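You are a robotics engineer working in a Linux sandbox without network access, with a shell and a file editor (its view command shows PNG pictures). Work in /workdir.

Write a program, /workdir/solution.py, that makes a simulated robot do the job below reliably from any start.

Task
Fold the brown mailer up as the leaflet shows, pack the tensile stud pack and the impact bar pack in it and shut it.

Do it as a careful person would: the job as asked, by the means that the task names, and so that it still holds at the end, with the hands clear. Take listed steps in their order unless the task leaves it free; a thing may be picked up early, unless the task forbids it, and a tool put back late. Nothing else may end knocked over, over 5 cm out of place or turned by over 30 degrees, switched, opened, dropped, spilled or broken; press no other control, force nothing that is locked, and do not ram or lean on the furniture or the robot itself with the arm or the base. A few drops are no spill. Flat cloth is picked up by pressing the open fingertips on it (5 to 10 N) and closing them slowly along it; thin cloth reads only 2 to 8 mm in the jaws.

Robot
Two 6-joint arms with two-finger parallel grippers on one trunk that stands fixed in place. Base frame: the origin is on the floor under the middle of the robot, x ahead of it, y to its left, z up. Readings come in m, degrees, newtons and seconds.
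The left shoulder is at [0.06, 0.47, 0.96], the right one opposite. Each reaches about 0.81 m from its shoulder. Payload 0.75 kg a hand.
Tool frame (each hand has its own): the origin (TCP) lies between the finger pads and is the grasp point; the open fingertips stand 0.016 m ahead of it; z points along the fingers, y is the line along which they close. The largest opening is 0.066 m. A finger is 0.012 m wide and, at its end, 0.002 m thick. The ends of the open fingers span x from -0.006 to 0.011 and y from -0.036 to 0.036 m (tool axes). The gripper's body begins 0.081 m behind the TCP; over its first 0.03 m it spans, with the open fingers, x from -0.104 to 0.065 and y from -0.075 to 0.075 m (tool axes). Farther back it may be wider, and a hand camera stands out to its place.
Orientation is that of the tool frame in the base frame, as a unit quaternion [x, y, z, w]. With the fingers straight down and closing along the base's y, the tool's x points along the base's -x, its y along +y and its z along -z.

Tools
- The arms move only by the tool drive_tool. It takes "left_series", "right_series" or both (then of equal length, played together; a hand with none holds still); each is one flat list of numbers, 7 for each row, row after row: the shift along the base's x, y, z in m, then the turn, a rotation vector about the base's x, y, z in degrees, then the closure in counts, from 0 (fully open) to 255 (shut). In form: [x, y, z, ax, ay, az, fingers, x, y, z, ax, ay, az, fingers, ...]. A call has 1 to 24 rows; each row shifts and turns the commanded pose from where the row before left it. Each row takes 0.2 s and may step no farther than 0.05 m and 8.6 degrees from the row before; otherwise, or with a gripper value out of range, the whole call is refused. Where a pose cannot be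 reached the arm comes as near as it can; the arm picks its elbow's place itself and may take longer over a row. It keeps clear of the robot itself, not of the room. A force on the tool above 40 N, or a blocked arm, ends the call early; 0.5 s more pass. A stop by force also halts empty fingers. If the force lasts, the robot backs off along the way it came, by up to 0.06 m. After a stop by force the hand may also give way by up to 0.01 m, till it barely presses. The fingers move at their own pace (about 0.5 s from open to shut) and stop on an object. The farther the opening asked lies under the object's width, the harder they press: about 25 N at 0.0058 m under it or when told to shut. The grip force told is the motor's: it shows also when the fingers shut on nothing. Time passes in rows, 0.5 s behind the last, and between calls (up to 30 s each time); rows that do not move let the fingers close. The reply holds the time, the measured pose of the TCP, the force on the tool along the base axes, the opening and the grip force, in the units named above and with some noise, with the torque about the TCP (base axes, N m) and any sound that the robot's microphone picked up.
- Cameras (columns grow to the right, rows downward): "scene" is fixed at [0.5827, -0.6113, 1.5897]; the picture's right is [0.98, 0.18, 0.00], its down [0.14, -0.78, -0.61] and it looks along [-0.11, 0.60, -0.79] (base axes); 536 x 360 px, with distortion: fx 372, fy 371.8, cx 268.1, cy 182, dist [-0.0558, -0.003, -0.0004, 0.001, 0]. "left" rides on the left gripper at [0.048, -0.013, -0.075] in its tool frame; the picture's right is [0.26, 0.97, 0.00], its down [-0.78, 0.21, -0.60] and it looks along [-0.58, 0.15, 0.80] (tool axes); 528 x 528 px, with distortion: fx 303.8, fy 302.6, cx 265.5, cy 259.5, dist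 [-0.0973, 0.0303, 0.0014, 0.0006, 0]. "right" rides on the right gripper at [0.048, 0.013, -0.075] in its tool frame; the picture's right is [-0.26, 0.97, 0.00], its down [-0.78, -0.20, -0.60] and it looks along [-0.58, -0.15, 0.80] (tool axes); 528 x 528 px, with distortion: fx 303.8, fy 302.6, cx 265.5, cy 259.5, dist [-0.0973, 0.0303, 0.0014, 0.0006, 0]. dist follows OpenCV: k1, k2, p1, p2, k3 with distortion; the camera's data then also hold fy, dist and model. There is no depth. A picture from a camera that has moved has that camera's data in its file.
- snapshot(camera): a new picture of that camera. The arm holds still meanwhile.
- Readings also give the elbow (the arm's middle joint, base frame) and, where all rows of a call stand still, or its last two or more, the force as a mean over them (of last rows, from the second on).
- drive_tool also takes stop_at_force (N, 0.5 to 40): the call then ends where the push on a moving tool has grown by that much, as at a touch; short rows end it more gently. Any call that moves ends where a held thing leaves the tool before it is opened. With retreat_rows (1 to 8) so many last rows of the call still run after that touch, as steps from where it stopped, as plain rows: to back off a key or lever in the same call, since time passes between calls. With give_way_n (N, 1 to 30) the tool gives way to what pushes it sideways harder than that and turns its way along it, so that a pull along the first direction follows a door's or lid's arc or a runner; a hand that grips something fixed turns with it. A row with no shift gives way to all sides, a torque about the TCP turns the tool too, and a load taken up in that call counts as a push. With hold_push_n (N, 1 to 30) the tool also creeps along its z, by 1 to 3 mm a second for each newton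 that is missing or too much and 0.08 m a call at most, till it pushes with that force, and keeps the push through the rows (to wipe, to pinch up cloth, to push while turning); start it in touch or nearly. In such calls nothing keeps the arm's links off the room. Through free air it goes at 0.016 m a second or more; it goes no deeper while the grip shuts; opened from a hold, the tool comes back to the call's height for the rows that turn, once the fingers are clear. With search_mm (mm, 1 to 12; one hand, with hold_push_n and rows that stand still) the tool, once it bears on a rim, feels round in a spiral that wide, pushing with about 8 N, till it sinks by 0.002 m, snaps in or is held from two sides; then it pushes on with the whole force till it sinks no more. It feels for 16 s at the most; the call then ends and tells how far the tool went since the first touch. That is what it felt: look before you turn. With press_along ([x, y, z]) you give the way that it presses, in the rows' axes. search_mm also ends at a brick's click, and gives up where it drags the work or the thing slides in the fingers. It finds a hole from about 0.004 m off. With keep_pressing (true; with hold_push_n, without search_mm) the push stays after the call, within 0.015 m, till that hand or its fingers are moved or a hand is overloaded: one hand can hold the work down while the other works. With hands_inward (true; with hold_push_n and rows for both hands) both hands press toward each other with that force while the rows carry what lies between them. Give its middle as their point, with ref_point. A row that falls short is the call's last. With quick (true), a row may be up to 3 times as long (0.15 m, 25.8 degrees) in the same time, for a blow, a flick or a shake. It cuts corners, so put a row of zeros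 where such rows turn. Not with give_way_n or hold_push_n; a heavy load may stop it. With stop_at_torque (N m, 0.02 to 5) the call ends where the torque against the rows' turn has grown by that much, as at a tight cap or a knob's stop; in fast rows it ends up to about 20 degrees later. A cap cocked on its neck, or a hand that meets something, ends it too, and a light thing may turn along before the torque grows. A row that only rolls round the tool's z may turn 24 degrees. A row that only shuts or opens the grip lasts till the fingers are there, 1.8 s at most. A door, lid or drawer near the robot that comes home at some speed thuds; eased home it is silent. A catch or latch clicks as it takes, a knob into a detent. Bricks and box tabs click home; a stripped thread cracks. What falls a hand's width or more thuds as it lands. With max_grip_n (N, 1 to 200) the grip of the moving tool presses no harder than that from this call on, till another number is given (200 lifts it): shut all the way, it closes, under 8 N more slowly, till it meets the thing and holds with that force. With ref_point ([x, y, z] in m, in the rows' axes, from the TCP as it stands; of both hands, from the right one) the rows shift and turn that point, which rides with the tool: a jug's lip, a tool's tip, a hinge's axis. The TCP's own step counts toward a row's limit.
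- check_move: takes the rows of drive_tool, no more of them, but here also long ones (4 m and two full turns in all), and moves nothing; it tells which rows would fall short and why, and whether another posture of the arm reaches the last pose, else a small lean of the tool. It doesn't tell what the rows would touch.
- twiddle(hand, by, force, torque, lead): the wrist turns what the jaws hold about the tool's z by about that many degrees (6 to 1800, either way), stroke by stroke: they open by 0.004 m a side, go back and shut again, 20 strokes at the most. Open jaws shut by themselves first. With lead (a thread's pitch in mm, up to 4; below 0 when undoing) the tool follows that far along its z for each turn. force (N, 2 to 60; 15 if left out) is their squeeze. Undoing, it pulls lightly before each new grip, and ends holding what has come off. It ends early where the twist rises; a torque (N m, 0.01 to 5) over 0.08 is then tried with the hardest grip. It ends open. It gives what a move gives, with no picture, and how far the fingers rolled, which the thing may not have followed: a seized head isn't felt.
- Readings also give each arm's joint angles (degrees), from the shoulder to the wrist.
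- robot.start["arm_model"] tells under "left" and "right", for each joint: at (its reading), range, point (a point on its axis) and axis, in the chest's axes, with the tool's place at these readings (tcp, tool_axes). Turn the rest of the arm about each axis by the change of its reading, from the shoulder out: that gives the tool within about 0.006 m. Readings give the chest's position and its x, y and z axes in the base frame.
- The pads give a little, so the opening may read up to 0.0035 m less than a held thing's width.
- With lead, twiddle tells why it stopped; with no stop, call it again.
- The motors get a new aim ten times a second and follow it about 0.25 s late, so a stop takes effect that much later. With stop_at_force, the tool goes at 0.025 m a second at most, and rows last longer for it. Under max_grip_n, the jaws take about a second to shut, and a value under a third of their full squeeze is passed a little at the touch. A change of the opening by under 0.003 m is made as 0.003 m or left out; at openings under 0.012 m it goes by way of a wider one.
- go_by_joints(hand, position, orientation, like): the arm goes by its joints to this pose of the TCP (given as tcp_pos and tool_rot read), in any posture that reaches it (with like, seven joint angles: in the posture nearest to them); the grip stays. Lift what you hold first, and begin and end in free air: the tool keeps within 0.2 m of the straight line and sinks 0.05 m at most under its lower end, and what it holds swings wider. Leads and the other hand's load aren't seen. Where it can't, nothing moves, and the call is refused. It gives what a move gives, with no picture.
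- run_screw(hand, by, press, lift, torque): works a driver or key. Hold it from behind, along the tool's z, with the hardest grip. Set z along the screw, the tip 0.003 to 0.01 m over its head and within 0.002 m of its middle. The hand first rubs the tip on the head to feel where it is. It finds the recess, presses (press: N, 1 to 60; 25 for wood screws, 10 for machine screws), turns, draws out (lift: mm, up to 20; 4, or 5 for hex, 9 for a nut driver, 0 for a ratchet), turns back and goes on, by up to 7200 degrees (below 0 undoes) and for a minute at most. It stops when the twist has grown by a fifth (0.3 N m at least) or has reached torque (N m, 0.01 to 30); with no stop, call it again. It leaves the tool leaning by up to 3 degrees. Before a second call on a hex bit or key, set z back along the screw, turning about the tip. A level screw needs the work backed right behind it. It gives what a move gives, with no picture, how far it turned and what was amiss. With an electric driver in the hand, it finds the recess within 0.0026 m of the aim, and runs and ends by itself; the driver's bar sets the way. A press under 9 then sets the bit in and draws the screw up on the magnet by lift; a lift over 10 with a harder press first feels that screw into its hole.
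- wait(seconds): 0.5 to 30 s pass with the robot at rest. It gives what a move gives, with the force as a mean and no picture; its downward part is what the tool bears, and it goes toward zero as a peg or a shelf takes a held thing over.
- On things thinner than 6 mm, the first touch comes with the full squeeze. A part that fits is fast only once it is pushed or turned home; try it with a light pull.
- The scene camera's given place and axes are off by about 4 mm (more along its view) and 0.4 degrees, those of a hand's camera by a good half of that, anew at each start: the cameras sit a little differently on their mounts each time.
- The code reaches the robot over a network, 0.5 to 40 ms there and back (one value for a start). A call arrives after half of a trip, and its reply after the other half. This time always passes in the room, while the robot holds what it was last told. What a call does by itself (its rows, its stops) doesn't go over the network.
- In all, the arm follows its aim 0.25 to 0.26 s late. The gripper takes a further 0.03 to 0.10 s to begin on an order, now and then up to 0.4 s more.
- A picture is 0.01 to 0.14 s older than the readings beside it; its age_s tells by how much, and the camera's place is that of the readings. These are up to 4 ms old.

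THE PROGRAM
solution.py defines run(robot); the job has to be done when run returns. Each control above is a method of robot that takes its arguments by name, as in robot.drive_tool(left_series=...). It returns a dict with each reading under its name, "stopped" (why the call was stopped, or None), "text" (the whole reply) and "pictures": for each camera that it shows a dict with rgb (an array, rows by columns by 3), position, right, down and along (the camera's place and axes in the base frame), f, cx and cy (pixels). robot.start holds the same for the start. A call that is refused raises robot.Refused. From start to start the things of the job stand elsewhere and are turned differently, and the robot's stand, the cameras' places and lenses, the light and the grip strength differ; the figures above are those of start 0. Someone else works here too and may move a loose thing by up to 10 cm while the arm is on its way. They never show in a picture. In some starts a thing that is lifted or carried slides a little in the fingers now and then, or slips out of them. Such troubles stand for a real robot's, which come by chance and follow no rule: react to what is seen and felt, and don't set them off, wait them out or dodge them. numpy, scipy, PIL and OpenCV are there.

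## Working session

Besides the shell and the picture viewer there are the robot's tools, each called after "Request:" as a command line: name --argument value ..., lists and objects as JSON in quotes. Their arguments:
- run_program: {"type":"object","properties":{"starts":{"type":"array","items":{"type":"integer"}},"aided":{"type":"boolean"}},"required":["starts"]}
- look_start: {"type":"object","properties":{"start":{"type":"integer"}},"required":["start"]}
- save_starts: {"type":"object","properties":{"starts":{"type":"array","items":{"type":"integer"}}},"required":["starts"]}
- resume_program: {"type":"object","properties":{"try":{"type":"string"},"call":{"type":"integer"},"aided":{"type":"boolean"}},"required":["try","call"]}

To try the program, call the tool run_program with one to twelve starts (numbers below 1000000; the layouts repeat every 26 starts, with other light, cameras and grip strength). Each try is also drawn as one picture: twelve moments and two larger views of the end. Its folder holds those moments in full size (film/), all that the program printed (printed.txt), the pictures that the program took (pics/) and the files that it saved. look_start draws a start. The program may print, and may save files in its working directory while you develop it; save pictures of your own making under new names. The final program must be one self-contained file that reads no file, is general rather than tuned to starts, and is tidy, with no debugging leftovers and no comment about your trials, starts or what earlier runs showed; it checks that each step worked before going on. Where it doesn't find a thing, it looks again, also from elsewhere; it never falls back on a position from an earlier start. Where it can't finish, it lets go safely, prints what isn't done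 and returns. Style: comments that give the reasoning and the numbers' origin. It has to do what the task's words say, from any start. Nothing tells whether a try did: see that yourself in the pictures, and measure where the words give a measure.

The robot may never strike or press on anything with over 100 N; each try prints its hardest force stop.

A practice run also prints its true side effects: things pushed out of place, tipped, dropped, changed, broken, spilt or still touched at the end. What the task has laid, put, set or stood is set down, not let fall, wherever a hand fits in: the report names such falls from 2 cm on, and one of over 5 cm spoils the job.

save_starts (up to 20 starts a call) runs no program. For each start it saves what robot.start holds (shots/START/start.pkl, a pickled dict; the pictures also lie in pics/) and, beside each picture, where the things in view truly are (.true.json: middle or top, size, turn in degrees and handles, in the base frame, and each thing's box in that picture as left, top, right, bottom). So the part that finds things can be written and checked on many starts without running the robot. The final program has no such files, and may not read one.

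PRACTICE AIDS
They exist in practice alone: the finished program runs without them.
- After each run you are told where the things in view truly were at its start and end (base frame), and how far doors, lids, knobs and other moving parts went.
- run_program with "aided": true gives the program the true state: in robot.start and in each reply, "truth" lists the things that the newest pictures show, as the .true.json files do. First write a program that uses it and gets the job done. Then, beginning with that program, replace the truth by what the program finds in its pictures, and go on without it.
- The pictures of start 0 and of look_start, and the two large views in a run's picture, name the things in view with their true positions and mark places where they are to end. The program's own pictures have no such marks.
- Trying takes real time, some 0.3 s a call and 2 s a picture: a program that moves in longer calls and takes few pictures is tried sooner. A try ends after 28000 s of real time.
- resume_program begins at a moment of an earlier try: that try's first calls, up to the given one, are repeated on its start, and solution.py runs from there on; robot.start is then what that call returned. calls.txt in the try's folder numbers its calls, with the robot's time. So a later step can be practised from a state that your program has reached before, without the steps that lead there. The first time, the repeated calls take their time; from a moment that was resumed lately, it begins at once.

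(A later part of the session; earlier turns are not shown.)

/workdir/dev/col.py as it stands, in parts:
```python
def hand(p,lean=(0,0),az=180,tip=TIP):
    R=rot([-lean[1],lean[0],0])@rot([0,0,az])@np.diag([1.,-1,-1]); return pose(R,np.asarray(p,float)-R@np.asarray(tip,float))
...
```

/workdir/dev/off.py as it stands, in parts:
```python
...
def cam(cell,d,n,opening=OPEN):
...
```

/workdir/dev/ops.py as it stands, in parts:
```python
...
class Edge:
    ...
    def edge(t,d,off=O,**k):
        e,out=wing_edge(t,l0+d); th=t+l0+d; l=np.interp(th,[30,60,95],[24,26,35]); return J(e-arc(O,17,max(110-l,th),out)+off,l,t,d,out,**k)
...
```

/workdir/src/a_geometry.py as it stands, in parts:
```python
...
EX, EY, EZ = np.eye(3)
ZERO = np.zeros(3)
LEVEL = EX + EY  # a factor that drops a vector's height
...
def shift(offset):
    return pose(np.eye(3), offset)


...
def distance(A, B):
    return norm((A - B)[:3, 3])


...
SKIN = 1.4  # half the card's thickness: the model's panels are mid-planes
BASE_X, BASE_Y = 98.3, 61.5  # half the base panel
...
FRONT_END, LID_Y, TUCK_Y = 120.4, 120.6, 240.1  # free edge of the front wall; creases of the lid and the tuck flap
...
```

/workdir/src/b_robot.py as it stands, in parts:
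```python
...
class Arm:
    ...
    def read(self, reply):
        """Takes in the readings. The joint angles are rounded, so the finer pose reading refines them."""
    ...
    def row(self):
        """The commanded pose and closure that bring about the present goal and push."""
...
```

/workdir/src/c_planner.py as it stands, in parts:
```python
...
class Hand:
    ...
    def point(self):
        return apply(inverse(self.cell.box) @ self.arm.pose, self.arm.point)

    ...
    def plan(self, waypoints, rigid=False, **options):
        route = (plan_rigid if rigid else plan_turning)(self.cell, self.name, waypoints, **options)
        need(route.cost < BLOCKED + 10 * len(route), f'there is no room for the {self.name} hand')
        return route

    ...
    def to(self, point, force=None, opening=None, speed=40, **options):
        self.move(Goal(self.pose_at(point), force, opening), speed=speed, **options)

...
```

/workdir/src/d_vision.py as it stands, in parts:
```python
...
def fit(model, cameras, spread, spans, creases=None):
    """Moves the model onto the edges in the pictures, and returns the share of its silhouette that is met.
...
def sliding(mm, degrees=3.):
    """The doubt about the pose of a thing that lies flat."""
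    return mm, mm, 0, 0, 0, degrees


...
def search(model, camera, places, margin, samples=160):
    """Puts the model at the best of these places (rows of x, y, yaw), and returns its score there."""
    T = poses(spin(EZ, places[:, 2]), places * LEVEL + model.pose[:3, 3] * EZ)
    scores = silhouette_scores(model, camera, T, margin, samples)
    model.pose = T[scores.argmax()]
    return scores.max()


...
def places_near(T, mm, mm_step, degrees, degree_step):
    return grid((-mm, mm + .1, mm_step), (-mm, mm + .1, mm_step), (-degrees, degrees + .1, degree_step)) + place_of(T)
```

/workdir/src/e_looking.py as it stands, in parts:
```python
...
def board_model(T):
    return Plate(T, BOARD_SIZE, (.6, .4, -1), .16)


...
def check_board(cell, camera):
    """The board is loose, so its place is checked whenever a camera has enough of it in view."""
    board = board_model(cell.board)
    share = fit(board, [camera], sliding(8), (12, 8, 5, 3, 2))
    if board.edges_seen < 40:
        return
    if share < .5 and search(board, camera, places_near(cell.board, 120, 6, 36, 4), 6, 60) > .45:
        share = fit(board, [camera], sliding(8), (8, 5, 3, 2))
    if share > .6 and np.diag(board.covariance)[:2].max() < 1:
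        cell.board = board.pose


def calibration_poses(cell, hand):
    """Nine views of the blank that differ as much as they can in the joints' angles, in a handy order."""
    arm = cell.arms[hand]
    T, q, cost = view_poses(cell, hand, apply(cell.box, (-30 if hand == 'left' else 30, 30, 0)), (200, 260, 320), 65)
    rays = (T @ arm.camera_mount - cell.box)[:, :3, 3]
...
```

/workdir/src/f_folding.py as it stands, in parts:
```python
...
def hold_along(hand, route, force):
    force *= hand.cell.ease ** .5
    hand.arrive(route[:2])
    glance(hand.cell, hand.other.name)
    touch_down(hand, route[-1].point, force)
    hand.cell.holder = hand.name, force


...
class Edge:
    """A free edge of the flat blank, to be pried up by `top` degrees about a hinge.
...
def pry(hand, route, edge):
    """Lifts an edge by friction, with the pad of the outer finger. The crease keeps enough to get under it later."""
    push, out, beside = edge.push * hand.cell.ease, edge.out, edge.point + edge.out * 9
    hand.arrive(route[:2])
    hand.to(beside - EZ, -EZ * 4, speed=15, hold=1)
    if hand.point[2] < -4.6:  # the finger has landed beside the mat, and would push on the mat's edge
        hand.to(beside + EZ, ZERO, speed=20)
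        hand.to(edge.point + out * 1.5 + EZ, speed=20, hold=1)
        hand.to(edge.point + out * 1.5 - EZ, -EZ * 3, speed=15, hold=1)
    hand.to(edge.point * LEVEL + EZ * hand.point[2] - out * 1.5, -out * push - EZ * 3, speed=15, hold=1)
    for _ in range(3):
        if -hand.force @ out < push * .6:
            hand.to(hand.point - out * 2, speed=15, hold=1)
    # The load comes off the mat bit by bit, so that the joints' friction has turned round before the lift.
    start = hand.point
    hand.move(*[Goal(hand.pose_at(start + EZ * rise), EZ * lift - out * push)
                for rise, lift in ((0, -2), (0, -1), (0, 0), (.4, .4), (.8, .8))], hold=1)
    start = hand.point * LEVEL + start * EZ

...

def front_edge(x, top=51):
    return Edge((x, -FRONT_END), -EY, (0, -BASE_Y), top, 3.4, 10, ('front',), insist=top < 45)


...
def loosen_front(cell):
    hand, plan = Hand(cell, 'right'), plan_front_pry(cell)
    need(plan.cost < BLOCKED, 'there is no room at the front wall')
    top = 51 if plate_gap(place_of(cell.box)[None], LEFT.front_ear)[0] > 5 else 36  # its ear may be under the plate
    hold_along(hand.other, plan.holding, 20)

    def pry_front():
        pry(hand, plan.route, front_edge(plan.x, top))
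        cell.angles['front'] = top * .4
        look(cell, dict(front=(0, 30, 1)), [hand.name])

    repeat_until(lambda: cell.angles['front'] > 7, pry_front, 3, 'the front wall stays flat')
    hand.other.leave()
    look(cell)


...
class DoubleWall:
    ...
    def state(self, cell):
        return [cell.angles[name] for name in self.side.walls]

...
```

```bash
cd /workdir && awk '/^MARK shut the lid/{f=1} f' runs/112_start176/log.txt | grep -v travel | cut -c1-230; sed -n 95,183p src/i_closing.py
```

```text
MARK shut the lid call 776 t 1548
===== shut the lid call 776 t 1548
779 arrive:1057<press_lid_home:3365<action:3542 l [ -0.6 -34.2  70.6] e[-0.6  0.   0.1] F[-0.5 -0.3  0.5] w0
    share fitted 0.97 233 [363.6  66.4 -87.9]
782 press_lid_home:3367<action:3542 l [ -0.6 -34.8  56.4] e[-0.6 -0.8 -1.9] F[-1.8 -0.9 -0.3] w0
783 press_lid_home:3368<action:3542 l [ -0.5 -34.8  56.2] e[ 0.1  0.  -0.1] F[-0.4 -0.2 -7.6] w0
785 leave:1065<press_lid_home:3372<action:3542 l [  0.  -34.2 126.6] e[0.6 0.6 0.2] F[ 1.2  0.7 -1.9] w0
    share track 0.89 266 [364.4  67.  -87.7]
    share track 0.86 369 [364.4  67.1 -87.7]
  look 791 box [364.4  67.1 -87.7] front=89 back=90 lid=86 tuck=89 lfe=90 lbe=90 low=89 lwt=80 liw=99 lw=88 rfe=90 rbe=90 row=89 rwt=80 riw=99 rw=88
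      TRUE [363.  65.] -88.0 tilt 0 back wall=91 front wall=89 right outer wall=90 left outer wall=90 right back ear=90 left back ear=90 right front ear=90 right wall top=80 left front ear=90 left wall top=80 lid=91 right inner wa
===== shut the lid call 791 t 1596
794 arrive:1057<press_lid_home:3365<action:3542 l [ -0.3 -32.6  78.7] e[-0.3  0.   0. ] F[-0.4 -0.4  0.6] w0
    share fitted 0.91 246 [364.8  66.3 -87.7]
797 press_lid_home:3367<action:3542 l [ -1.3 -35.5  56.4] e[-1.3 -1.8 -2.3] F[ 0.4  0.6 -2.3] w0
798 press_lid_home:3368<action:3542 l [ -1.2 -35.5  56.4] e[ 0.1  0.  -0. ] F[-1.3 -0.7 -6.2] w0
800 leave:1065<press_lid_home:3372<action:3542 l [ -0.6 -35.5 126.6] e[0.7 0.  0.1] F[ 0.3  0.3 -0.8] w0
    share track 0.89 294 [364.1  66.9 -87.8]
    share track 0.88 382 [364.   67.  -87.7]
  look 806 box [364.   67.  -87.7] front=89 back=90 lid=86 tuck=89 lfe=90 lbe=90 low=89 lwt=80 liw=99 lw=88 rfe=90 rbe=90 row=89 rwt=80 riw=99 rw=88
      TRUE [363.  66.] -88.0 tilt 0 back wall=91 front wall=89 right outer wall=90 left outer wall=90 right back ear=90 left back ear=90 right front ear=90 right wall top=80 left front ear=90 left wall top=80 lid=91 right inner wa
===== shut the lid call 806 t 1643
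808 arrive:1057<press_lid_home:3365<action:3542 l [ -0.6 -33.8  78.7] e[-0.6 -1.   0.5] F[-0.4 -0.   1. ] w0
809 settle:1049<arrive:1058<press_lid_home:3365 l [  0.3 -33.5  78.5] e[ 0.3 -0.6  0.3] F[ 1.4  1.1 -1.7] w0
    share fitted 0.93 253 [364.3  66.5 -87.7]
812 press_lid_home:3367<action:3542 l [ -1.  -35.7  56.3] e[-1.  -1.9 -2.2] F[ 1.4  1.3 -3.7] w0
813 press_lid_home:3368<action:3542 l [ -0.9 -35.8  56.3] e[ 0.  -0.1  0. ] F[-0.  -0.  -8.2] w0
815 leave:1065<press_lid_home:3372<action:3542 l [  0.4 -35.9 126.7] e[ 1.4 -0.2  0.4] F[-0.9 -0.3 -0. ] w0
    share track 0.96 243 [364.2  67.1 -87.8]
    share track 0.9 354 [364.2  67.1 -87.8]
  look 821 box [364.2  67.1 -87.8] front=89 back=90 lid=92 tuck=89 lfe=90 lbe=90 low=89 lwt=80 liw=99 lw=88 rfe=90 rbe=90 row=89 rwt=80 riw=99 rw=88
      TRUE [363.  66.] -88.0 tilt 0 back wall=91 front wall=89 right outer wall=90 left outer wall=90 right back ear=90 left back ear=90 right front ear=90 right wall top=80 left front ear=90 left wall top=80 lid=91 right inner wa
DONE shut the lid


def corner_way(cell):
    """Open jaws lie across the lid's front crease: one finger bends the tuck flap in while the other lowers the lid.
    The flap passes inside the front wall only if it is bent beyond 103 degrees when the lid is at about 63."""
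    lid, tuck, opening = cell.angles['lid'], cell.angles['tuck'], 42
    choices = [(lean, flip) for lean in range(0, 41, 5) for flip in (1, -1)]

    def at(lid_now, tuck_now, lid_gap, tuck_gap=0, back=0):
        angles = dict(lid=lid_now, tuck=tuck_now)
        on_tuck, bending = outer_face(cell.angles_with(angles), 'tuck', 0, TUCK_Y + 28, tuck_gap)
        on_lid, lowering = outer_face(cell.angles_with(angles), 'lid', 0, TUCK_Y, lid_gap)
        drop, rearward = (on_tuck - on_lid) @ lowering, np.cross(EX, lowering)
        across = (np.sqrt(opening ** 2 - drop ** 2) * rearward * np.sign(rearward[1]) - drop * lowering) / opening
        along = np.cross(EX, across)
        along *= np.sign(along @ lowering)
        turns = [frame(along * cos(lean) - EX * sin(lean), across * flip) for lean, flip in choices]
        tips = [(9.5 * (R[:, 0] @ along > 0) if lean else TIP[0], -flip * opening / 2, TIP[2])
                for R, (lean, flip) in zip(turns, choices)]
        force = (bending * np.interp(tuck_now - tuck, (0, 45), (0, 4))
                 + lowering * np.interp(lid_now - lid, (3, 15), (0, 3)))
        return Waypoint(on_tuck, turns, opening, tips, cost=[(lean / 25) ** 2 for lean, _ in choices], angles=angles,
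                        ignore=('lid', 'tuck'), back=back, force=force)

    way = [at(lid, tuck, 10, 8, 50), at(lid, tuck, 10, 8), at(lid, tuck + 10, 8), at(lid + 1, (tuck + 104) / 2 + 5, 6),
           at(lid + 2, 104, 4), at(lid + 2, 118, 2)]
    lowering = (58, 119), (62, 119), (66, 117), (70, 112), (73, 108), (74, 105)
    return way + [at(max(lid_now, lid + 3), tuck_now, 0) for lid_now, tuck_now in lowering]


def tuck_in(cell):
    """The left hand keeps the mailer from sliding away while the right one bends the flap and leads it in."""
    left, right = Hand(cell, 'left'), Hand(cell, 'right')
    ahead, creasing = copy.copy(cell), []
    if cell.angles['tuck'] < 35 or cell.angles['lid'] >= 56:
        creasing = right.plan(crease_tuck_way(cell), rigid=True, avoid=())
        ahead.angles = cell.angles_with(creasing[-1].angles)
    later = Hand(ahead, 'right').plan(corner_way(ahead), rigid=True, avoid=())
    stop = left.plan(backstop_way(), rigid=True, avoid=right.room_for(creasing + later))
    left.arrive(stop[:2])
    glance(cell, 'right')
    left.follow(stop[2:], 20, hold=1)
    cell.holder = 'left', 0
    if creasing:
        right.arrive(creasing[:3])
        right.pinch()
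        right.follow(creasing[4:10])
        cell.wait(10)
        right.follow(creasing[10:12])
        right.release()
        cell.angles = ahead.angles
        right.follow(creasing[13:], 60, free=True)
        left.follow(stop[1:2], free=True)
        look(cell, dict(lid=(30, 70), tuck=(0, 80)), ['right'])
        left.follow(stop[2:], 20, hold=1)
    route = right.plan(corner_way(cell), rigid=True)
    right.arrive(route[:2])
    box, seat, load = cell.box, left.point[1], ZERO
    for station in route[2:]:
        cell.box = box
        cell.box = box @ shift(EY * max(left.point[1] - seat, 0))  # the mailer slides as far as the backstop gives
        load = right.trace([station], 10, 30, load)
    cell.wait(10)
    # The lower finger lets the flap spring against the inside of the front wall, and goes down outside that wall
    # while the upper one takes the lid on: from there the flap can't get out again.
    clear = right.aim + (0, -18, 1)
    right.move(Goal(right.pose_at(clear), -EZ * 3), Goal(right.pose_at(clear + (0, -2, -18)), -EZ * 4),
               speed=25, hold=1)
    cell.wait(15)
    cell.angles.update(lid=80, tuck=95)
    right.leave()
    left.leave()
    look(cell, dict(lid=(40, 94), tuck=(20, 116, 3)))


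def press_lid_home(cell):
    hand = Hand(cell, 'left')
    route = hand.plan(lid_way(cell, 0, 95, np.linspace(cell.angles['lid'], 91, 3), 4))
    hand.arrive(route[:2])
    glance(cell, 'right')
    hand.follow(route[2:], 25, hold=2)
    hand.to(hand.point, -EZ * 8, hold=3)
    cell.wait(25)
    cell.angles.update(lid=91, tuck=89)
    cell.lid_pressed = True
    hand.leave()
    look(cell, dict(lid=(60, 96, 1)))
```

```bash
cd /workdir && awk '/^MARK pack the impact/{f=1} /^DONE pack the impact/{f=0} f' runs/112_start167/log.txt | grep -v "travel\|settle" | cut -c1-200 | head -40; awk '/^MARK fold the left ears/{f=1} /^DONE fold the left ears/{f=0} f' runs/112_start166/log.txt | cut -c1-170 | sed -n 24,80p
```

```text
MARK pack the impact bar pack call 632 t 1239
===== pack the impact bar pack call 632 t 1239
    share track 0.88 344 [395.5  62.2 -85.1]
    share track 0.92 343 [395.6  62.1 -85.1]
  look 636 box [395.6  62.1 -85.1] front=89 back=87 lid=-16 lfe=90 lbe=90 low=88 lwt=80 liw=99 rfe=90 rbe=90 row=89 rwt=81 riw=99
      TRUE [393.  63.] -85.0 tilt 0 left outer wall=90 back wall=89 left back ear=90 left wall top=80 front wall=89 left front ear=90 left inner wall=99 lid=-18 right outer wall=90 right back ear=90 r
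  see imp [ 623. -244.  747.] 1 in box [325. 200.   5.] mat [ 505. -186.    6.] board [ 606. -102.  111.] ('TRUE', array([ 621., -243.,  748.]), -179.0, 0)
move in imp 15 [379.  31. 752.] 5
642 arrive:1057<carry:2814<fetch:3149 r [323.9 191.3  33.5] e[-0.3 -0.9  0. ] F[-0.   0.7 -1.2] w66
  at hand False [0. 0. 0. 0. 0. 0.]
FAILED 643 the impact bar pack is not where it was seen ['action:3542', 'fetch:3149', 'carry:2817']
644 free:3423<let_go:3430<let_go:3539 l [-160.8  -18.   249.2] e[ 0.1 -0.   0.1] F[ 0.1  0.2 -0. ] w66
645 leave:1065<free:3426<let_go:3430 l [-197.5   -7.5  306.6] e[ 0.5  0.5 -1.1] F[-1.  -1.5  0. ] w66
646 free:3423<let_go:3430<let_go:3539 r [323.8 193.2  34.2] e[0.1 0.9 0.5] F[ 0.3 -1.1  0.2] w66
647 leave:1065<free:3426<let_go:3430 r [322.  175.3 101.5] e[-0.2  1.3  0.2] F[ 0.3 -1.2  0.3] w66
    share track 0.86 607 [395.6  62.4 -85.1]
    share track 0.89 609 [395.7  62.3 -85.1]
  look 653 box [395.7  62.3 -85.1] front=89 back=87 lid=-16 lfe=90 lbe=90 low=88 lwt=80 liw=99 rfe=90 rbe=90 row=89 rwt=81 riw=99
      TRUE [393.  63.] -85.0 tilt 0 left outer wall=90 back wall=89 left back ear=90 left wall top=80 front wall=89 left front ear=90 left inner wall=99 lid=-18 right outer wall=90 right back ear=90 r
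===== pack the impact bar pack call 653 t 1268
    share track 0.84 403 [395.4  62.1 -85.1]
    share track 0.87 403 [395.4  62.1 -85.1]
  look 657 box [395.4  62.1 -85.1] front=89 back=87 lid=-16 lfe=90 lbe=90 low=88 lwt=80 liw=99 rfe=90 rbe=90 row=89 rwt=81 riw=99
      TRUE [393.  63.] -85.0 tilt 0 left outer wall=90 back wall=89 left back ear=90 left wall top=80 front wall=89 left front ear=90 left inner wall=99 lid=-18 right outer wall=90 right back ear=90 r
  see imp [ 710. -214.  747.] 1 in box [301. 290.   5.] mat [ 544. -103.    6.] board [ 607. -102.  111.] ('TRUE', array([ 708., -212.,  748.]), -179.0, 0)
move aside imp 22 [ 620. -245.  747.] 60
666 arrive:1057<carry:2814<fetch:3149 r [302.9 269.   28.5] e[ 1.4 -1.4  0.3] F[ 0.9 -3.7  0.4] w66
  at hand True [ 0.2 -0.5 -0.1 -0.1  0.8 -0.1]
671 carry:2823<fetch:3149<action:3542 r [299.8 288.9   6.2] e[-2.1 -1.   0.9] F[ 1.  -2.1  1.3] w66
675 grip:1070<pinch:1074<carry:2836 r [304.  290.8   6. ] e[2.  1.  0.7] F[ 0.3 -2.4  1.2] w48
676 carry:2842<fetch:3149<action:3542 r [304.  285.8  17.8] e[  2.1  -4.  -11.5] F[ 0.4 -1.7  4.3] w48
  at hand True [-0.   0.5  0.8 -0.   0.3 -0.3]
678 carry:2844<fetch:3149<action:3542 r [327.  196.5  26.6] e[ 1.9 -1.1 -2.5] F[ 0.2 -2.5 -2. ] w48
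  at hand False [0. 0. 0. 0. 0. 0.]
    share fitted 0.89 400 [395.5  62.3 -85.1]
685 carry:2852<fetch:3149<action:3542 r [324.6 199.3  13. ] e[0.4 1.  0.4] F[ 0.3 -1.1  0.9] w48
686 carry:2855<fetch:3149<action:3542 r [323.9 200.9   8.1] e[-0.2  2.6  3.5] F[ 0.1 -0.6 -0.8] w48
687 grip:1070<release:1080<carry:2865 r [323.7 202.8   7.8] e[-0.4  4.5  3.2] F[-0.5  1.3 -1.1] w55
688 carry:2866<fetch:3149<action:3542 r [324.5 200.6  32.2] e[0.3 2.3 3.6] F[-0.3  0.4 -0.4] w55
689 carry:2867<fetch:3149<action:3542 r [322.2 198.9 100.7] e[-1.9  0.5  2.1] F[-0.1  1.3 -0.7] w55
    share track 0.94 495 [365.   52.2 -86.1]
  look 589 box [365.   52.2 -86.1] front=76 back=67 lid=-14 lfe=-8 lbe=88 rfe=90 rbe=89
      TRUE [363.  54.] -86.0 tilt 0 front wall=76 right front ear=90 back wall=68 lid=-16 left back ear=91 left front ear=-8 right back ear=88
590 travel:1038<arrive:1055<fold_ears:2142 l [-178.6  -95.9   52. ] e[ 9.4 -2.7 11.9] F[ 7.6 14.   4.5] w0
591 travel:1038<arrive:1055<fold_ears:2142 l [-186.9  -93.5   40.6] e[ 1.2 -0.3  0.5] F[-4.7 -1.3  1.8] w0
  !! 592 None left hand out of reach, approached as far as the arm can: row 6 (row 6: the arm would meet the robot's body; short by 0.009 m and 5.0 degrees)
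592 arrive:1057<fold_ears:2142<action:3542 l [-143.4  -93.    17.8] e[-8.8  0.5  5. ] F[100.2  31.9 -98.4] w0 r [30.5  0.1  1.7] e[ 0.6 -0.1 -0.4] F[ 1.9 -1.6 -8.4] w0
FAILED 592 a row fell short: the arm would meet the robot's body ['action:3542', 'fold_ears:2142', 'arrive:1057', 'follow:1012', 'move:1005', 'move:666', 'drive:595', 'af
593 free:3423<let_go:3430<let_go:3539 l [-143.8  -97.    19.8] e[-0.4 -4.1  2. ] F[ 16.3   6.7 -14.5] w0
  !! 594 None left hand out of reach, approached as far as the arm can: row 3 (row 3: the arm would meet the robot's body; short by 0.003 m and 0.0 degrees)
594 leave:1065<free:3426<let_go:3430 l [-165.8  -95.1   31.8] e[ 36.4   4.8 -23.4] F[-123.1  -33.    71.2] w0
595 free:3423<let_go:3430<let_go:3539 r [30.4 -0.   1.7] e[-0.1 -0.1 -0. ] F[ 0.5 -0.3  0.5] w0
596 leave:1065<free:3426<let_go:3430 r [ 36.7 -10.1  71.3] e[ 0.4 -1.   0.5] F[ 1.5 -1.   2.2] w0
597 free:3423<let_go:3430<let_go:3539 l [-169.   -97.1   34.2] e[-2.8 -1.5  2.2] F[ 23.4   7.5 -19.2] w0
  !! 598 None left hand out of reach, approached as far as the arm can: row 3 (row 3: the arm would meet the robot's body; short by 0.014 m and 0.0 degrees)
598 leave:1065<free:3426<let_go:3430 l [-178.4  -95.7   40.3] e[ 47.3   5.5 -28.2] F[-174.4  -46.4   99.1] w0
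599 free:3423<let_go:3430<let_go:3539 l [-179.8  -97.1   42.5] e[-1.5 -1.4  2.2] F[ 17.8   6.1 -14.8] w0
600 leave:1065<free:3426<let_go:3430 l [-178.5  -95.3   99.1] e[-0.1  0.4 -1.2] F[ 18.6   6.4 -19.9] w0
602 travel:1038<go_to_lookout:1461<look:1504 l [-162.2  -16.7  245.4] e[-0.5 -0.1 -0.2] F[-0.1 -0.6 -0.7] w66
603 travel:1038<go_to_lookout:1461<look:1504 r [148.3 -31.9 255.5] e[ 0.9  0.5 -2.5] F[ 3.  -2.9  1. ] w66
    share track 0.86 787 [364.7  52.1 -86.1]
    share track 0.87 867 [364.8  52.1 -86.1]
  look 607 box [364.8  52.1 -86.1] front=76 back=67 lid=-15 lfe=-8 lbe=91 rfe=90 rbe=88
      TRUE [363.  54.] -86.0 tilt 0 front wall=76 right front ear=90 back wall=68 lid=-16 left back ear=91 left front ear=-8 right back ear=88
===== fold the left ears in call 607 t 1182
608 travel:1038<arrive:1055<hold_along:1728 r [ 34.8 -11.5  71.1] e[-0.7 -2.  -0.1] F[-0.4  0.7  0.3] w0
609 arrive:1057<hold_along:1728<hold_down:1740 r [31.2 -4.2 32.2] e[-1.1 -0.1  0.5] F[ 0.9 -0.6  1.1] w0
610 settle:1049<arrive:1058<hold_along:1728 r [32.4 -3.8 31.3] e[ 0.1  0.3 -0.5] F[ 0.3 -0.3  0.5] w0
    share fitted 0.89 535 [364.8  51.8 -86.1]
613 touch_down:1720<hold_along:1730<hold_down:1740 r [29.6  0.3  7.8] e[-0.4  0.3 -0.3] F[-1.1  0.8 -0.9] w0
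614 touch_down:1722<hold_along:1730<hold_down:1740 r [29.8  0.   2.2] e[-0.2  0.   0.1] F[-0.3  0.2  0.1] w0
615 touch_down:1723<hold_along:1730<hold_down:1740 r [30.   0.2  1.8] e[-0.   0.2 -0.3] F[  0.3  -0.3 -11.1] w0
616 travel:1038<arrive:1055<fold_ears:2142 l [-168.7  -93.3   61.1] e[ 1.3 -0.5 -0.1] F[-0.7  0.3 -0.5] w0
617 arrive:1057<fold_ears:2142<action:3542 l [-134.5 -102.5   17.7] e[ 0.1 -9.   5.2] F[ 3.9  4.4 -4.6] w0 r [33.4  2.1  1.6] e[ 3.4  2.1 -0.5] F[ -1.7   0.3 -11.6] w0
618 settle:1049<arrive:1058<fold_ears:2142 l [-134.  -102.3   14.8] e[ 0.5 -8.8  2.4] F[ 3.7  4.  -7. ] w0
619 settle:1049<arrive:1058<fold_ears:2142 l [-133.7 -101.7   15. ] e[ 0.9 -8.2  2.5] F[ 3.5  4.  -6.5] w0
620 settle:1049<arrive:1058<fold_ears:2142 l [-133.4 -101.2   14.9] e[ 1.1 -7.8  2.5] F[ 3.   3.7 -6.1] w0
621 fold_ears:2143<action:3542 l [-91.8 -14.5  30.1] e[-5.7 12.7 -5.6] F[ 2.7 -4.6  5.1] w0 r [38.2  8.   1.6] e[ 8.2  8.  -0.5] F[ -3.8  -0.5 -11.1] w0
622 trace:1020<fold_ears:2144<action:3542 l [-78.1 -18.7  30.2] e[-4.7 12.9 -4.3] F[ 1.2 -5.5  5.2] w0 r [38.3  8.1  1.6] e[ 8.3  8.1 -0.5] F[ -3.7  -0.2 -10.6] w0
623 trace:1020<fold_ears:2144<action:3542 l [-60.9 -33.1  31. ] e[ 1.4  7.2 -1.3] F[-5.6 -7.7  8.2] w0 r [38.2  8.   1.6] e[ 8.2  8.  -0.5] F[ -3.2   1.3 -10.4] w0
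624 trace:1020<fold_ears:2144<action:3542 l [-61.6 -34.   28.5] e[-1.9  9.4 -3. ] F[ 0.1 -4.6  4.6] w0 r [38.2  8.1  1.6] e[ 8.2  8.1 -0.5] F[ -1.7   1.  -10.7] w0
626 fold_ears:2147<action:3542 l [-120.6  -20.7   26.9] e[-3.2 10.6 -4.2] F[-1.5 -4.8  7.4] w0 r [38.2  8.   1.6] e[ 8.2  8.  -0.5] F[ -3.   -0.7 -11.4] w0
627 leave:1065<fold_ears:2148<action:3542 l [-175.4  -30.9   70.3] e[-2.5 11.5 -1.8] F[-1.9 -5.4  7.7] w0 r [38.2  8.   1.6] e[ 8.2  8.  -0.5] F[ -3.   -0.7 -11.4] w0
628 leave:1065<fold_ears:2150<action:3542 r [35.4 -9.1 72.4] e[-0.1  0.4  1.1] F[-0.2 -0.   0.2] w0
629 travel:1038<go_to_lookout:1461<look:1504 l [-197.5    2.6  215.5] e[-0.1  4.8  0.2] F[-0.2 -2.1 -0.2] w66
630 travel:1038<go_to_lookout:1461<look:1504 r [208.2 -58.7 173.5] e[-10.1   1.4  -2.4] F[0.8 5.2 9.2] w66
631 travel:1038<go_to_lookout:1461<look:1504 r [215.1 -61.2 175.7] e[-3.3 -1.1 -0.2] F[-1.5  3.4 -1.2] w66
    share track 0.81 759 [379.6  42.4 -95.6]
    share track 0.89 895 [379.6  42.4 -95.6]
  look 635 box [379.6  42.4 -95.6] front=68 back=67 lid=-15 lfe=104 lbe=91 rfe=90 rbe=89
      TRUE [378.  44.] -96.0 tilt 0 front wall=68 right front ear=90 back wall=69 lid=-17 left back ear=91 left front ear=104 right back ear=88
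```

```bash
cd /workdir && rm -rf old/src10 && cp -r src old/src10 && python - <<'E'
def sub(p,a,b):
    s=open(p).read(); assert s.count(a)==1,(p,a,s.count(a)); open(p,'w').write(s.replace(a,b))
sub('src/e_looking.py','''    board = board_model(cell.board)
    share = fit(board, [camera], sliding(8), (12, 8, 5, 3, 2))
    if board.edges_seen < 40:
        return
    if share < .5 and search(board, camera, places_near(cell.board, 120, 6, 36, 4), 6, 60) > .45:
        share = fit(board, [camera], sliding(8), (8, 5, 3, 2))
    if share > .6 and np.diag(board.covariance)[:2].max() < 1:
        cell.board = board.pose
''','''    board = board_model(cell.board)
    share = fit(board, [camera], sliding(8), (12, 8, 5, 3, 2))
    if board.edges_seen < 30:
        return
    for reach, turn in ((36, 8), (120, 36)):
        if share < .85:  # a board that has slid along two of its sides still meets about 0.6 of its outline
            elsewhere = board_model(cell.board)
            if search(elsewhere, camera, places_near(cell.board, reach, 6, turn, 4), 6, 60) > .4:
                share_there = fit(elsewhere, [camera], sliding(8), (12, 8, 5, 3, 2))
                if share_there > share + .1 and elsewhere.edges_seen >= 30:
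                    share, board = share_there, elsewhere
    if share > .7 and np.diag(board.covariance)[:2].max() < 1:
        cell.board = board.pose
''')
sub('src/f_folding.py','''    if hand.point[2] < -4.6:  # the finger has landed beside the mat, and would push on the mat's edge
        hand.to(beside + EZ, ZERO, speed=20)
        hand.to(edge.point + out * 1.5 + EZ, speed=20, hold=1)
        hand.to(edge.point + out * 1.5 - EZ, -EZ * 3, speed=15, hold=1)
    hand.to(edge.point * LEVEL + EZ * hand.point[2] - out * 1.5, -out * push - EZ * 3, speed=15, hold=1)
''','''    hindered = hand.point[2] < -4.6  # the finger has landed beside the mat, and would push on the mat's edge
    for _ in range(3):
        if hindered:  # it glides just over the mat and comes down next to the card
            glide = EZ * (max(hand.point[2], -SKIN) + 1)
            hand.to(hand.point * LEVEL + glide, ZERO, speed=20)
            hand.to(edge.point * LEVEL + out * 1.5 + glide, speed=20, hold=1)
            hand.to(edge.point + out * 1.5 - EZ, -EZ * 3, speed=15, hold=1)
        hand.to(edge.point * LEVEL + EZ * hand.point[2] - out * 1.5, -out * push - EZ * 3, speed=15, hold=1)
        hindered = (hand.point - edge.point) @ out > 3.5  # in some postures the push wedges the tip on the mat
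        if not hindered:
            break
''')
sub('src/f_folding.py','''def front_edge(x, top=51):
    return Edge((x, -FRONT_END), -EY, (0, -BASE_Y), top, 3.4, 10, ('front',), insist=top < 45)''','''def front_edge(x, top=51, push=10):
    return Edge((x, -FRONT_END), -EY, (0, -BASE_Y), top, 3.4, push, ('front',), insist=top < 45)''')
sub('src/f_folding.py','''    hold_along(hand.other, plan.holding, 20)

    def pry_front():
        pry(hand, plan.route, front_edge(plan.x, top))''','''    hold_along(hand.other, plan.holding, 20)
    pushes = iter((10, 12, 14))

    def pry_front():
        pry(hand, plan.route, front_edge(plan.x, top, next(pushes)))''')
E
cat > /tmp/t.py <<'E'
exec(open('/workdir/dev/off.py').read())
import re,time
for d in sorted(glob.glob('/workdir/runs/112_*')):
    n0=min(int(re.findall(r'state_(\d+)',f)[0]) for f in glob.glob(d+'/state_*'))
    cell=state(d,n0); b0=cell.board
    names=[os.path.basename(f)[:-4] for f in sorted(glob.glob(d+'/pics/*.png'),key=lambda f:int(os.path.basename(f).split('_')[0]))]
    names=[n for n in names if not n.startswith('000')]
    k=[i for i,n in enumerate(names) if 'scene' in n]
    out=[]
    for n in [n for n in names[k[1]+1:k[2]-2]]:
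        c=cam(cell,d,n); row=[]
        for off in ((0,0),(20,0),(0,22),(-18,-12),(70,-50)):
            cell.board=b0@shift((*off,0)); t=time.time(); check_board(cell,c); row.append(round(distance(cell.board,b0)))
        out.append(row)
    print(d[-3:],out,round(time.time()-t,1))
E
python /tmp/t.py
```

```text
166 [[1, 1, 1, 1, 1], [1, 1, 1, 1, 1]] 1.0
167 [[2, 2, 2, 2, 2], [2, 2, 2, 2, 2], [1, 1, 1, 1, 1]] 1.1
168 [[2, 2, 2, 2, 2], [1, 1, 1, 1, 1]] 1.2
169 [[1, 1, 1, 1, 1], [0, 1, 22, 2, 86]] 1.0
170 [[1, 1, 1, 1, 1], [1, 1, 1, 1, 1]] 1.0
171 [[1, 1, 1, 1, 1], [1, 1, 1, 1, 1]] 1.1
172 [[1, 1, 1, 1, 1], [1, 1, 1, 1, 1], [1, 1, 1, 1, 1]] 1.1
173 [[0, 20, 22, 22, 86], [0, 20, 1, 22, 86], [1, 1, 1, 1, 1]] 1.1
174 [[24, 24, 24, 24, 24], [25, 25, 25, 25, 25], [24, 24, 24, 24, 86]] 0.0
175 [[7, 7, 7, 7, 7], [7, 7, 7, 7, 7]] 1.1
176 [[2, 2, 2, 2, 2], [2, 2, 2, 2, 2]] 1.0
177 [[1, 1, 1, 1, 1], [1, 1, 1, 1, 1]] 1.1
```

```bash
cd /workdir && cat src/a_geometry.py; grep -h "slipped\|held thing" runs/112_*/log.txt | cut -c1-150 | sort | uniq -c | sort -rn | head
```

```text
"""Folds a roll-end mailer, packs two specimen packs into it and shuts it.

The job in outline:
  1. Both hand cameras look at the flat blank from many postures, which calibrates the arms against it.
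  2. The packs are brought to where the right hand can take them later.
  3. The mailer is folded in the leaflet's order: front and back wall, ears, double side walls. Flat card can't be
     pinched, so each flap is first pried up by friction on its edge while the other hand holds the base down. Card
     springs back, so each crease is folded well past its place and held there.
  4. The packs are set down in the box, the wings and the tuck flap go in, and the lid is pressed home.

A model of the mailer (its pose and the angle of each crease) is fitted to new pictures after every step. A step
counts as done only when that fit says so, and is repeated otherwise.

Units are mm, degrees and newtons. Poses are 4 x 4 matrices in the robot's base frame. The "box frame" lies in the
middle of the mailer's base panel, with x to its right, y towards its lid and z up.
"""
import copy
import re
from collections import namedtuple
from contextlib import suppress
from functools import partial

import cv2
import numpy as np
from numpy.linalg import norm
from scipy import ndimage
from scipy.optimize import least_squares
from scipy.spatial.transform import Rotation


class Setback(Exception):
    """A move was stopped or couldn't be planned, or a check failed."""


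def need(condition, reason):
    if not condition:
        raise Setback(reason)


def attempt(action, *args, **options):
    """Runs an action that may fail without harm, and tells whether it went through."""
    try:
        action(*args, **options)
    except Setback:
        return False
    return True


def repeat_until(done, action, tries, reason):
    for _ in range(tries):
        if done():
            return
        action()
    need(done(), reason)


# ----------------------------------------------------------------------------------------------------------------------
# Geometry
# ----------------------------------------------------------------------------------------------------------------------

EX, EY, EZ = np.eye(3)
ZERO = np.zeros(3)
LEVEL = EX + EY  # a factor that drops a vector's height
IDENTITY = np.eye(4)


def vec(*values):
    return np.array(values, float)


def unit(v):
    return np.asarray(v, float) / norm(v)


def sin(degrees):
    return np.sin(np.radians(degrees))


def cos(degrees):
    return np.cos(np.radians(degrees))


def wrap(angle, span):
    return (angle + span / 2) % span - span / 2


def outside(value, low=-np.inf, high=np.inf):
    """By how much a value lies outside a range."""
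    return np.maximum(np.maximum(low - value, value - high), 0)


def grid(*ranges):
    return np.stack(np.meshgrid(*[np.arange(*r) for r in ranges]), -1).reshape(-1, len(ranges)).astype(float)


def rot(turn):
    return Rotation.from_rotvec(np.radians(turn)).as_matrix()


def rotvec(R):
    return np.degrees(Rotation.from_matrix(R).as_rotvec())


def spin(axis, angles):
    """Rotation matrices about one axis for a whole array of angles."""
    K = np.cross(np.eye(3), axis)
    return np.eye(3) + sin(angles)[..., None, None] * K + (1 - cos(angles))[..., None, None] * (K @ K)


def nearest_rotation(M):
    U, _, V = np.linalg.svd(M)
    return U @ V


def frame(z, y):
    """The orientation with this z axis whose y axis comes closest to y."""
    z = unit(z)
    y = unit(y - z * np.dot(y, z))
    return np.column_stack([np.cross(y, z), y, z])


def pose(R, position):
    T = np.eye(4)
    T[:3, :3], T[:3, 3] = R, position
    return T


def poses(R, positions):
    T = np.tile(IDENTITY, (*R.shape[:-2], 1, 1))
    T[..., :3, :3], T[..., :3, 3] = R, positions
    return T


def shift(offset):
    return pose(np.eye(3), offset)


def upright(position, yaw):
    return pose(rot(EZ * yaw), position)


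def about(point, turn):
    R = rot(turn)
    return pose(R, point - R @ np.asarray(point, float))


def inverse(T):
    return pose(T[:3, :3].T, -T[:3, :3].T @ T[:3, 3])


def apply(T, points):
    return np.asarray(points, float) @ T[:3, :3].T + T[:3, 3]


def difference(A, B):
    """The shift and the turn that lead from pose A to pose B, as six numbers."""
    return np.r_[(B - A)[:3, 3], rotvec(B[:3, :3] @ A[:3, :3].T)]


def between(A, B, share):
    step = share * difference(A, B)
    return pose(rot(step[3:]) @ A[:3, :3], A[:3, 3] + step[:3])


def distance(A, B):
    return norm((A - B)[:3, 3])


def yaw_of(T):
    return np.degrees(np.arctan2(T[1, 0], T[0, 0]))


def heading(azimuth):
    return vec(cos(azimuth), sin(azimuth), 0)


def arc(centre, radius, angle, out, off=0.):
    """A point of a flap that lies along `out` when flat and is raised by `angle`; `off` leads out of its underside."""
    return centre + radius * (cos(angle) * out + sin(angle) * EZ) + off * (sin(angle) * out - cos(angle) * EZ)


def box_gap(points, T, half_size):
    """Signed distances of points from a cuboid."""
    d = abs((points - T[:3, 3]) @ T[:3, :3]) - half_size
    return norm(np.maximum(d, 0), axis=-1) + np.minimum(d.max(-1), 0)


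def rectangle(size):
    return vec((-1, -1), (1, -1), (1, 1), (-1, 1)) * size[:2] / 2


# ----------------------------------------------------------------------------------------------------------------------
# The mailer. All sizes are measured on the flat blank, in the box frame; a crease's angle is 0 when it lies flat.
# ----------------------------------------------------------------------------------------------------------------------

SKIN = 1.4  # half the card's thickness: the model's panels are mid-planes
BASE_X, BASE_Y = 98.3, 61.5  # half the base panel
EAR_X, TOP_X, INNER_X, SIDE_END = 94.9, 157.4, 164.1, 221.7  # creases of a side, and its free edge
FRONT_END, LID_Y, TUCK_Y = 120.4, 120.6, 240.1  # free edge of the front wall; creases of the lid and the tuck flap
WALL_HEIGHT = 59.1

Panel = namedtuple('Panel', 'parent crease axis outline')


class Side:
    """The left or right end of the mailer, with its panels' names and the hand that folds it."""

    def __init__(self, hand, sign):
        self.hand, self.sign, self.out = hand, sign, sign * EX
        self.front_ear, self.back_ear, self.wing = hand + ' front ear', hand + ' back ear', hand + ' wing'
        self.ears = (self.back_ear, self.front_ear)
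        self.walls = self.outer, self.top, self.inner = hand + ' outer wall', hand + ' wall top', hand + ' inner wall'
        # The double wall's three creases when it is rolled in, and when it has sprung open again.
        self.rolled = dict(zip(self.walls, (90., 81., 99.)))
        self.sprung = dict(zip(self.walls, (50., 55., 48.)))


LEFT, RIGHT = SIDES = Side('left', -1), Side('right', 1)


def blank_panels():
    def panel(parent, crease, out, outline):
        return Panel(parent, vec(*crease, 0), np.cross(vec(*out, 0), EZ), np.array(outline, float))

    def mirrored(half):
        return half + [(-x, y) for x, y in half[::-1]]

    front = [(95.3, -BASE_Y), (95.3, -FRONT_END), (10.5, -FRONT_END), (9.1, -115.2), (5.3, -111.3)]
    tuck = [(82.5, TUCK_Y), (82.5, 270.6), (80.8, 279), (76.1, 286.2), (68.9, 290.9), (60.5, 292.6)]
    ear = vec((EAR_X, 64.3), (149, 64.3), (152.5, 68), (152.5, 102.5), (128, 116.5), (EAR_X, 118.7))
    outer = vec((BASE_X, -63), (TOP_X, -63), (TOP_X, 63), (BASE_X, 63))
    top = vec((TOP_X, -59.7), (INNER_X, -59.7), (INNER_X, 59.7), (TOP_X, 59.7))
    inner = vec((INNER_X, -59.7), (SIDE_END, -56.5), (SIDE_END, 56.5), (INNER_X, 59.7))
    wing = vec((87, 123), (100, 125), (110, 131.5), (120, 142.5), (130, 157.5), (137.2, 173), (137.2, 215.8),
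               (87, 233.7))
    panels = {'base': panel(None, (0, 0), (1, 0), mirrored([(BASE_X, -BASE_Y), (BASE_X, BASE_Y)])),
              'front': panel('base', (0, -BASE_Y), (0, -1), mirrored(front)),
              'back': panel('base', (0, BASE_Y), (0, 1), mirrored([(95.3, BASE_Y), (95.3, LID_Y)])),
              'lid': panel('back', (0, LID_Y), (0, 1), mirrored([(87.3, LID_Y), (87.3, TUCK_Y)])),
              'tuck': panel('lid', (0, TUCK_Y), (0, 1), mirrored(tuck))}
    for side in SIDES:
        for name, parent, x, outline in ((side.front_ear, 'front', EAR_X, ear * (1, -1)),
                                         (side.back_ear, 'back', EAR_X, ear), (side.outer, 'base', BASE_X, outer),
                                         (side.top, side.outer, TOP_X, top), (side.inner, side.top, INNER_X, inner),
                                         (side.wing, 'lid', 87, wing)):
            panels[name] = panel(parent, (side.sign * x, 0), (side.sign, 0), outline * (side.sign, 1))
    return panels


PANELS = blank_panels()
CREASES = tuple(PANELS)[1:]  # each crease has the name of the panel that it carries
EARS = RIGHT.ears + LEFT.ears
WINGS = (LEFT.wing, RIGHT.wing)
COVER = ('back', 'lid', 'tuck') + WINGS
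SLOTS = [vec((89.6, 19.6), (93.7, 19.6), (93.7, 44.8), (89.6, 44.8)) * (sx, sy) for sx in (-1, 1) for sy in (-1, 1)]


def panel_poses(angles, box=IDENTITY):
    T = {'base': box}
    for name in CREASES:
        panel = PANELS[name]
        T[name] = T[panel.parent] @ about(panel.crease, panel.axis * angles.get(name, 0.))
    return T


def outer_face(angles, name, x, y, gap=0.):
    """Where the blank's point (x, y) on a panel's outer face has got to, and the direction that folds the panel."""
    T = panel_poses(angles)[name]
    return apply(T, (x, y, -SKIN - gap)), T[:3, 2]


def fill_points(outline, rim_step=7., inner_step=16.):
    """Points along a polygon's rim and, more sparsely, inside it."""
    points = [a + (b - a) * u for a, b in zip(outline, np.roll(outline, -1, 0))
              for u in np.arange(0, 1, 1 / np.ceil(norm(b - a) / rim_step))]
    low, high = outline.min(0) + inner_step / 2, outline.max(0)
    points += [(x, y) for x in np.arange(low[0], high[0], inner_step) for y in np.arange(low[1], high[1], inner_step)
               if cv2.pointPolygonTest(outline.astype(np.float32), (x, y), True) > 4]
    return np.c_[points, np.zeros(len(points))]


PANEL_POINTS = {name: fill_points(panel.outline) for name, panel in PANELS.items()}


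def card_points(box, angles, names=CREASES):
    """Points on those parts of these panels that stand off the bench and so can be in a hand's way."""
    T = panel_poses(angles)
    points = np.vstack([np.zeros((0, 3))] + [apply(T[name], PANEL_POINTS[name]) for name in names])
    return apply(box, points[points[:, 2] > 4])


      1   !! 950 stopped in row 6 (right hand): the held thing left the tool; the commanded pose is now the measured one
      1   !! 808 stopped in row 5 (right hand): the held thing left the tool; the commanded pose is now the measured one
      1   !! 798 stopped in row 5 (right hand): the held thing left the tool; the commanded pose is now the measured one
      1   !! 763 stopped in row 5 (right hand): the held thing left the tool; the commanded pose is now the measured one
      1   !! 751 stopped in row 2 (right hand): the held thing left the tool; the commanded pose is now the measured one
      1   !! 746 stopped in row 2 (right hand): the held thing left the tool; the commanded pose is now the measured one
      1   !! 702 stopped in row 2 (right hand): the held thing left the tool; the commanded pose is now the measured one
```

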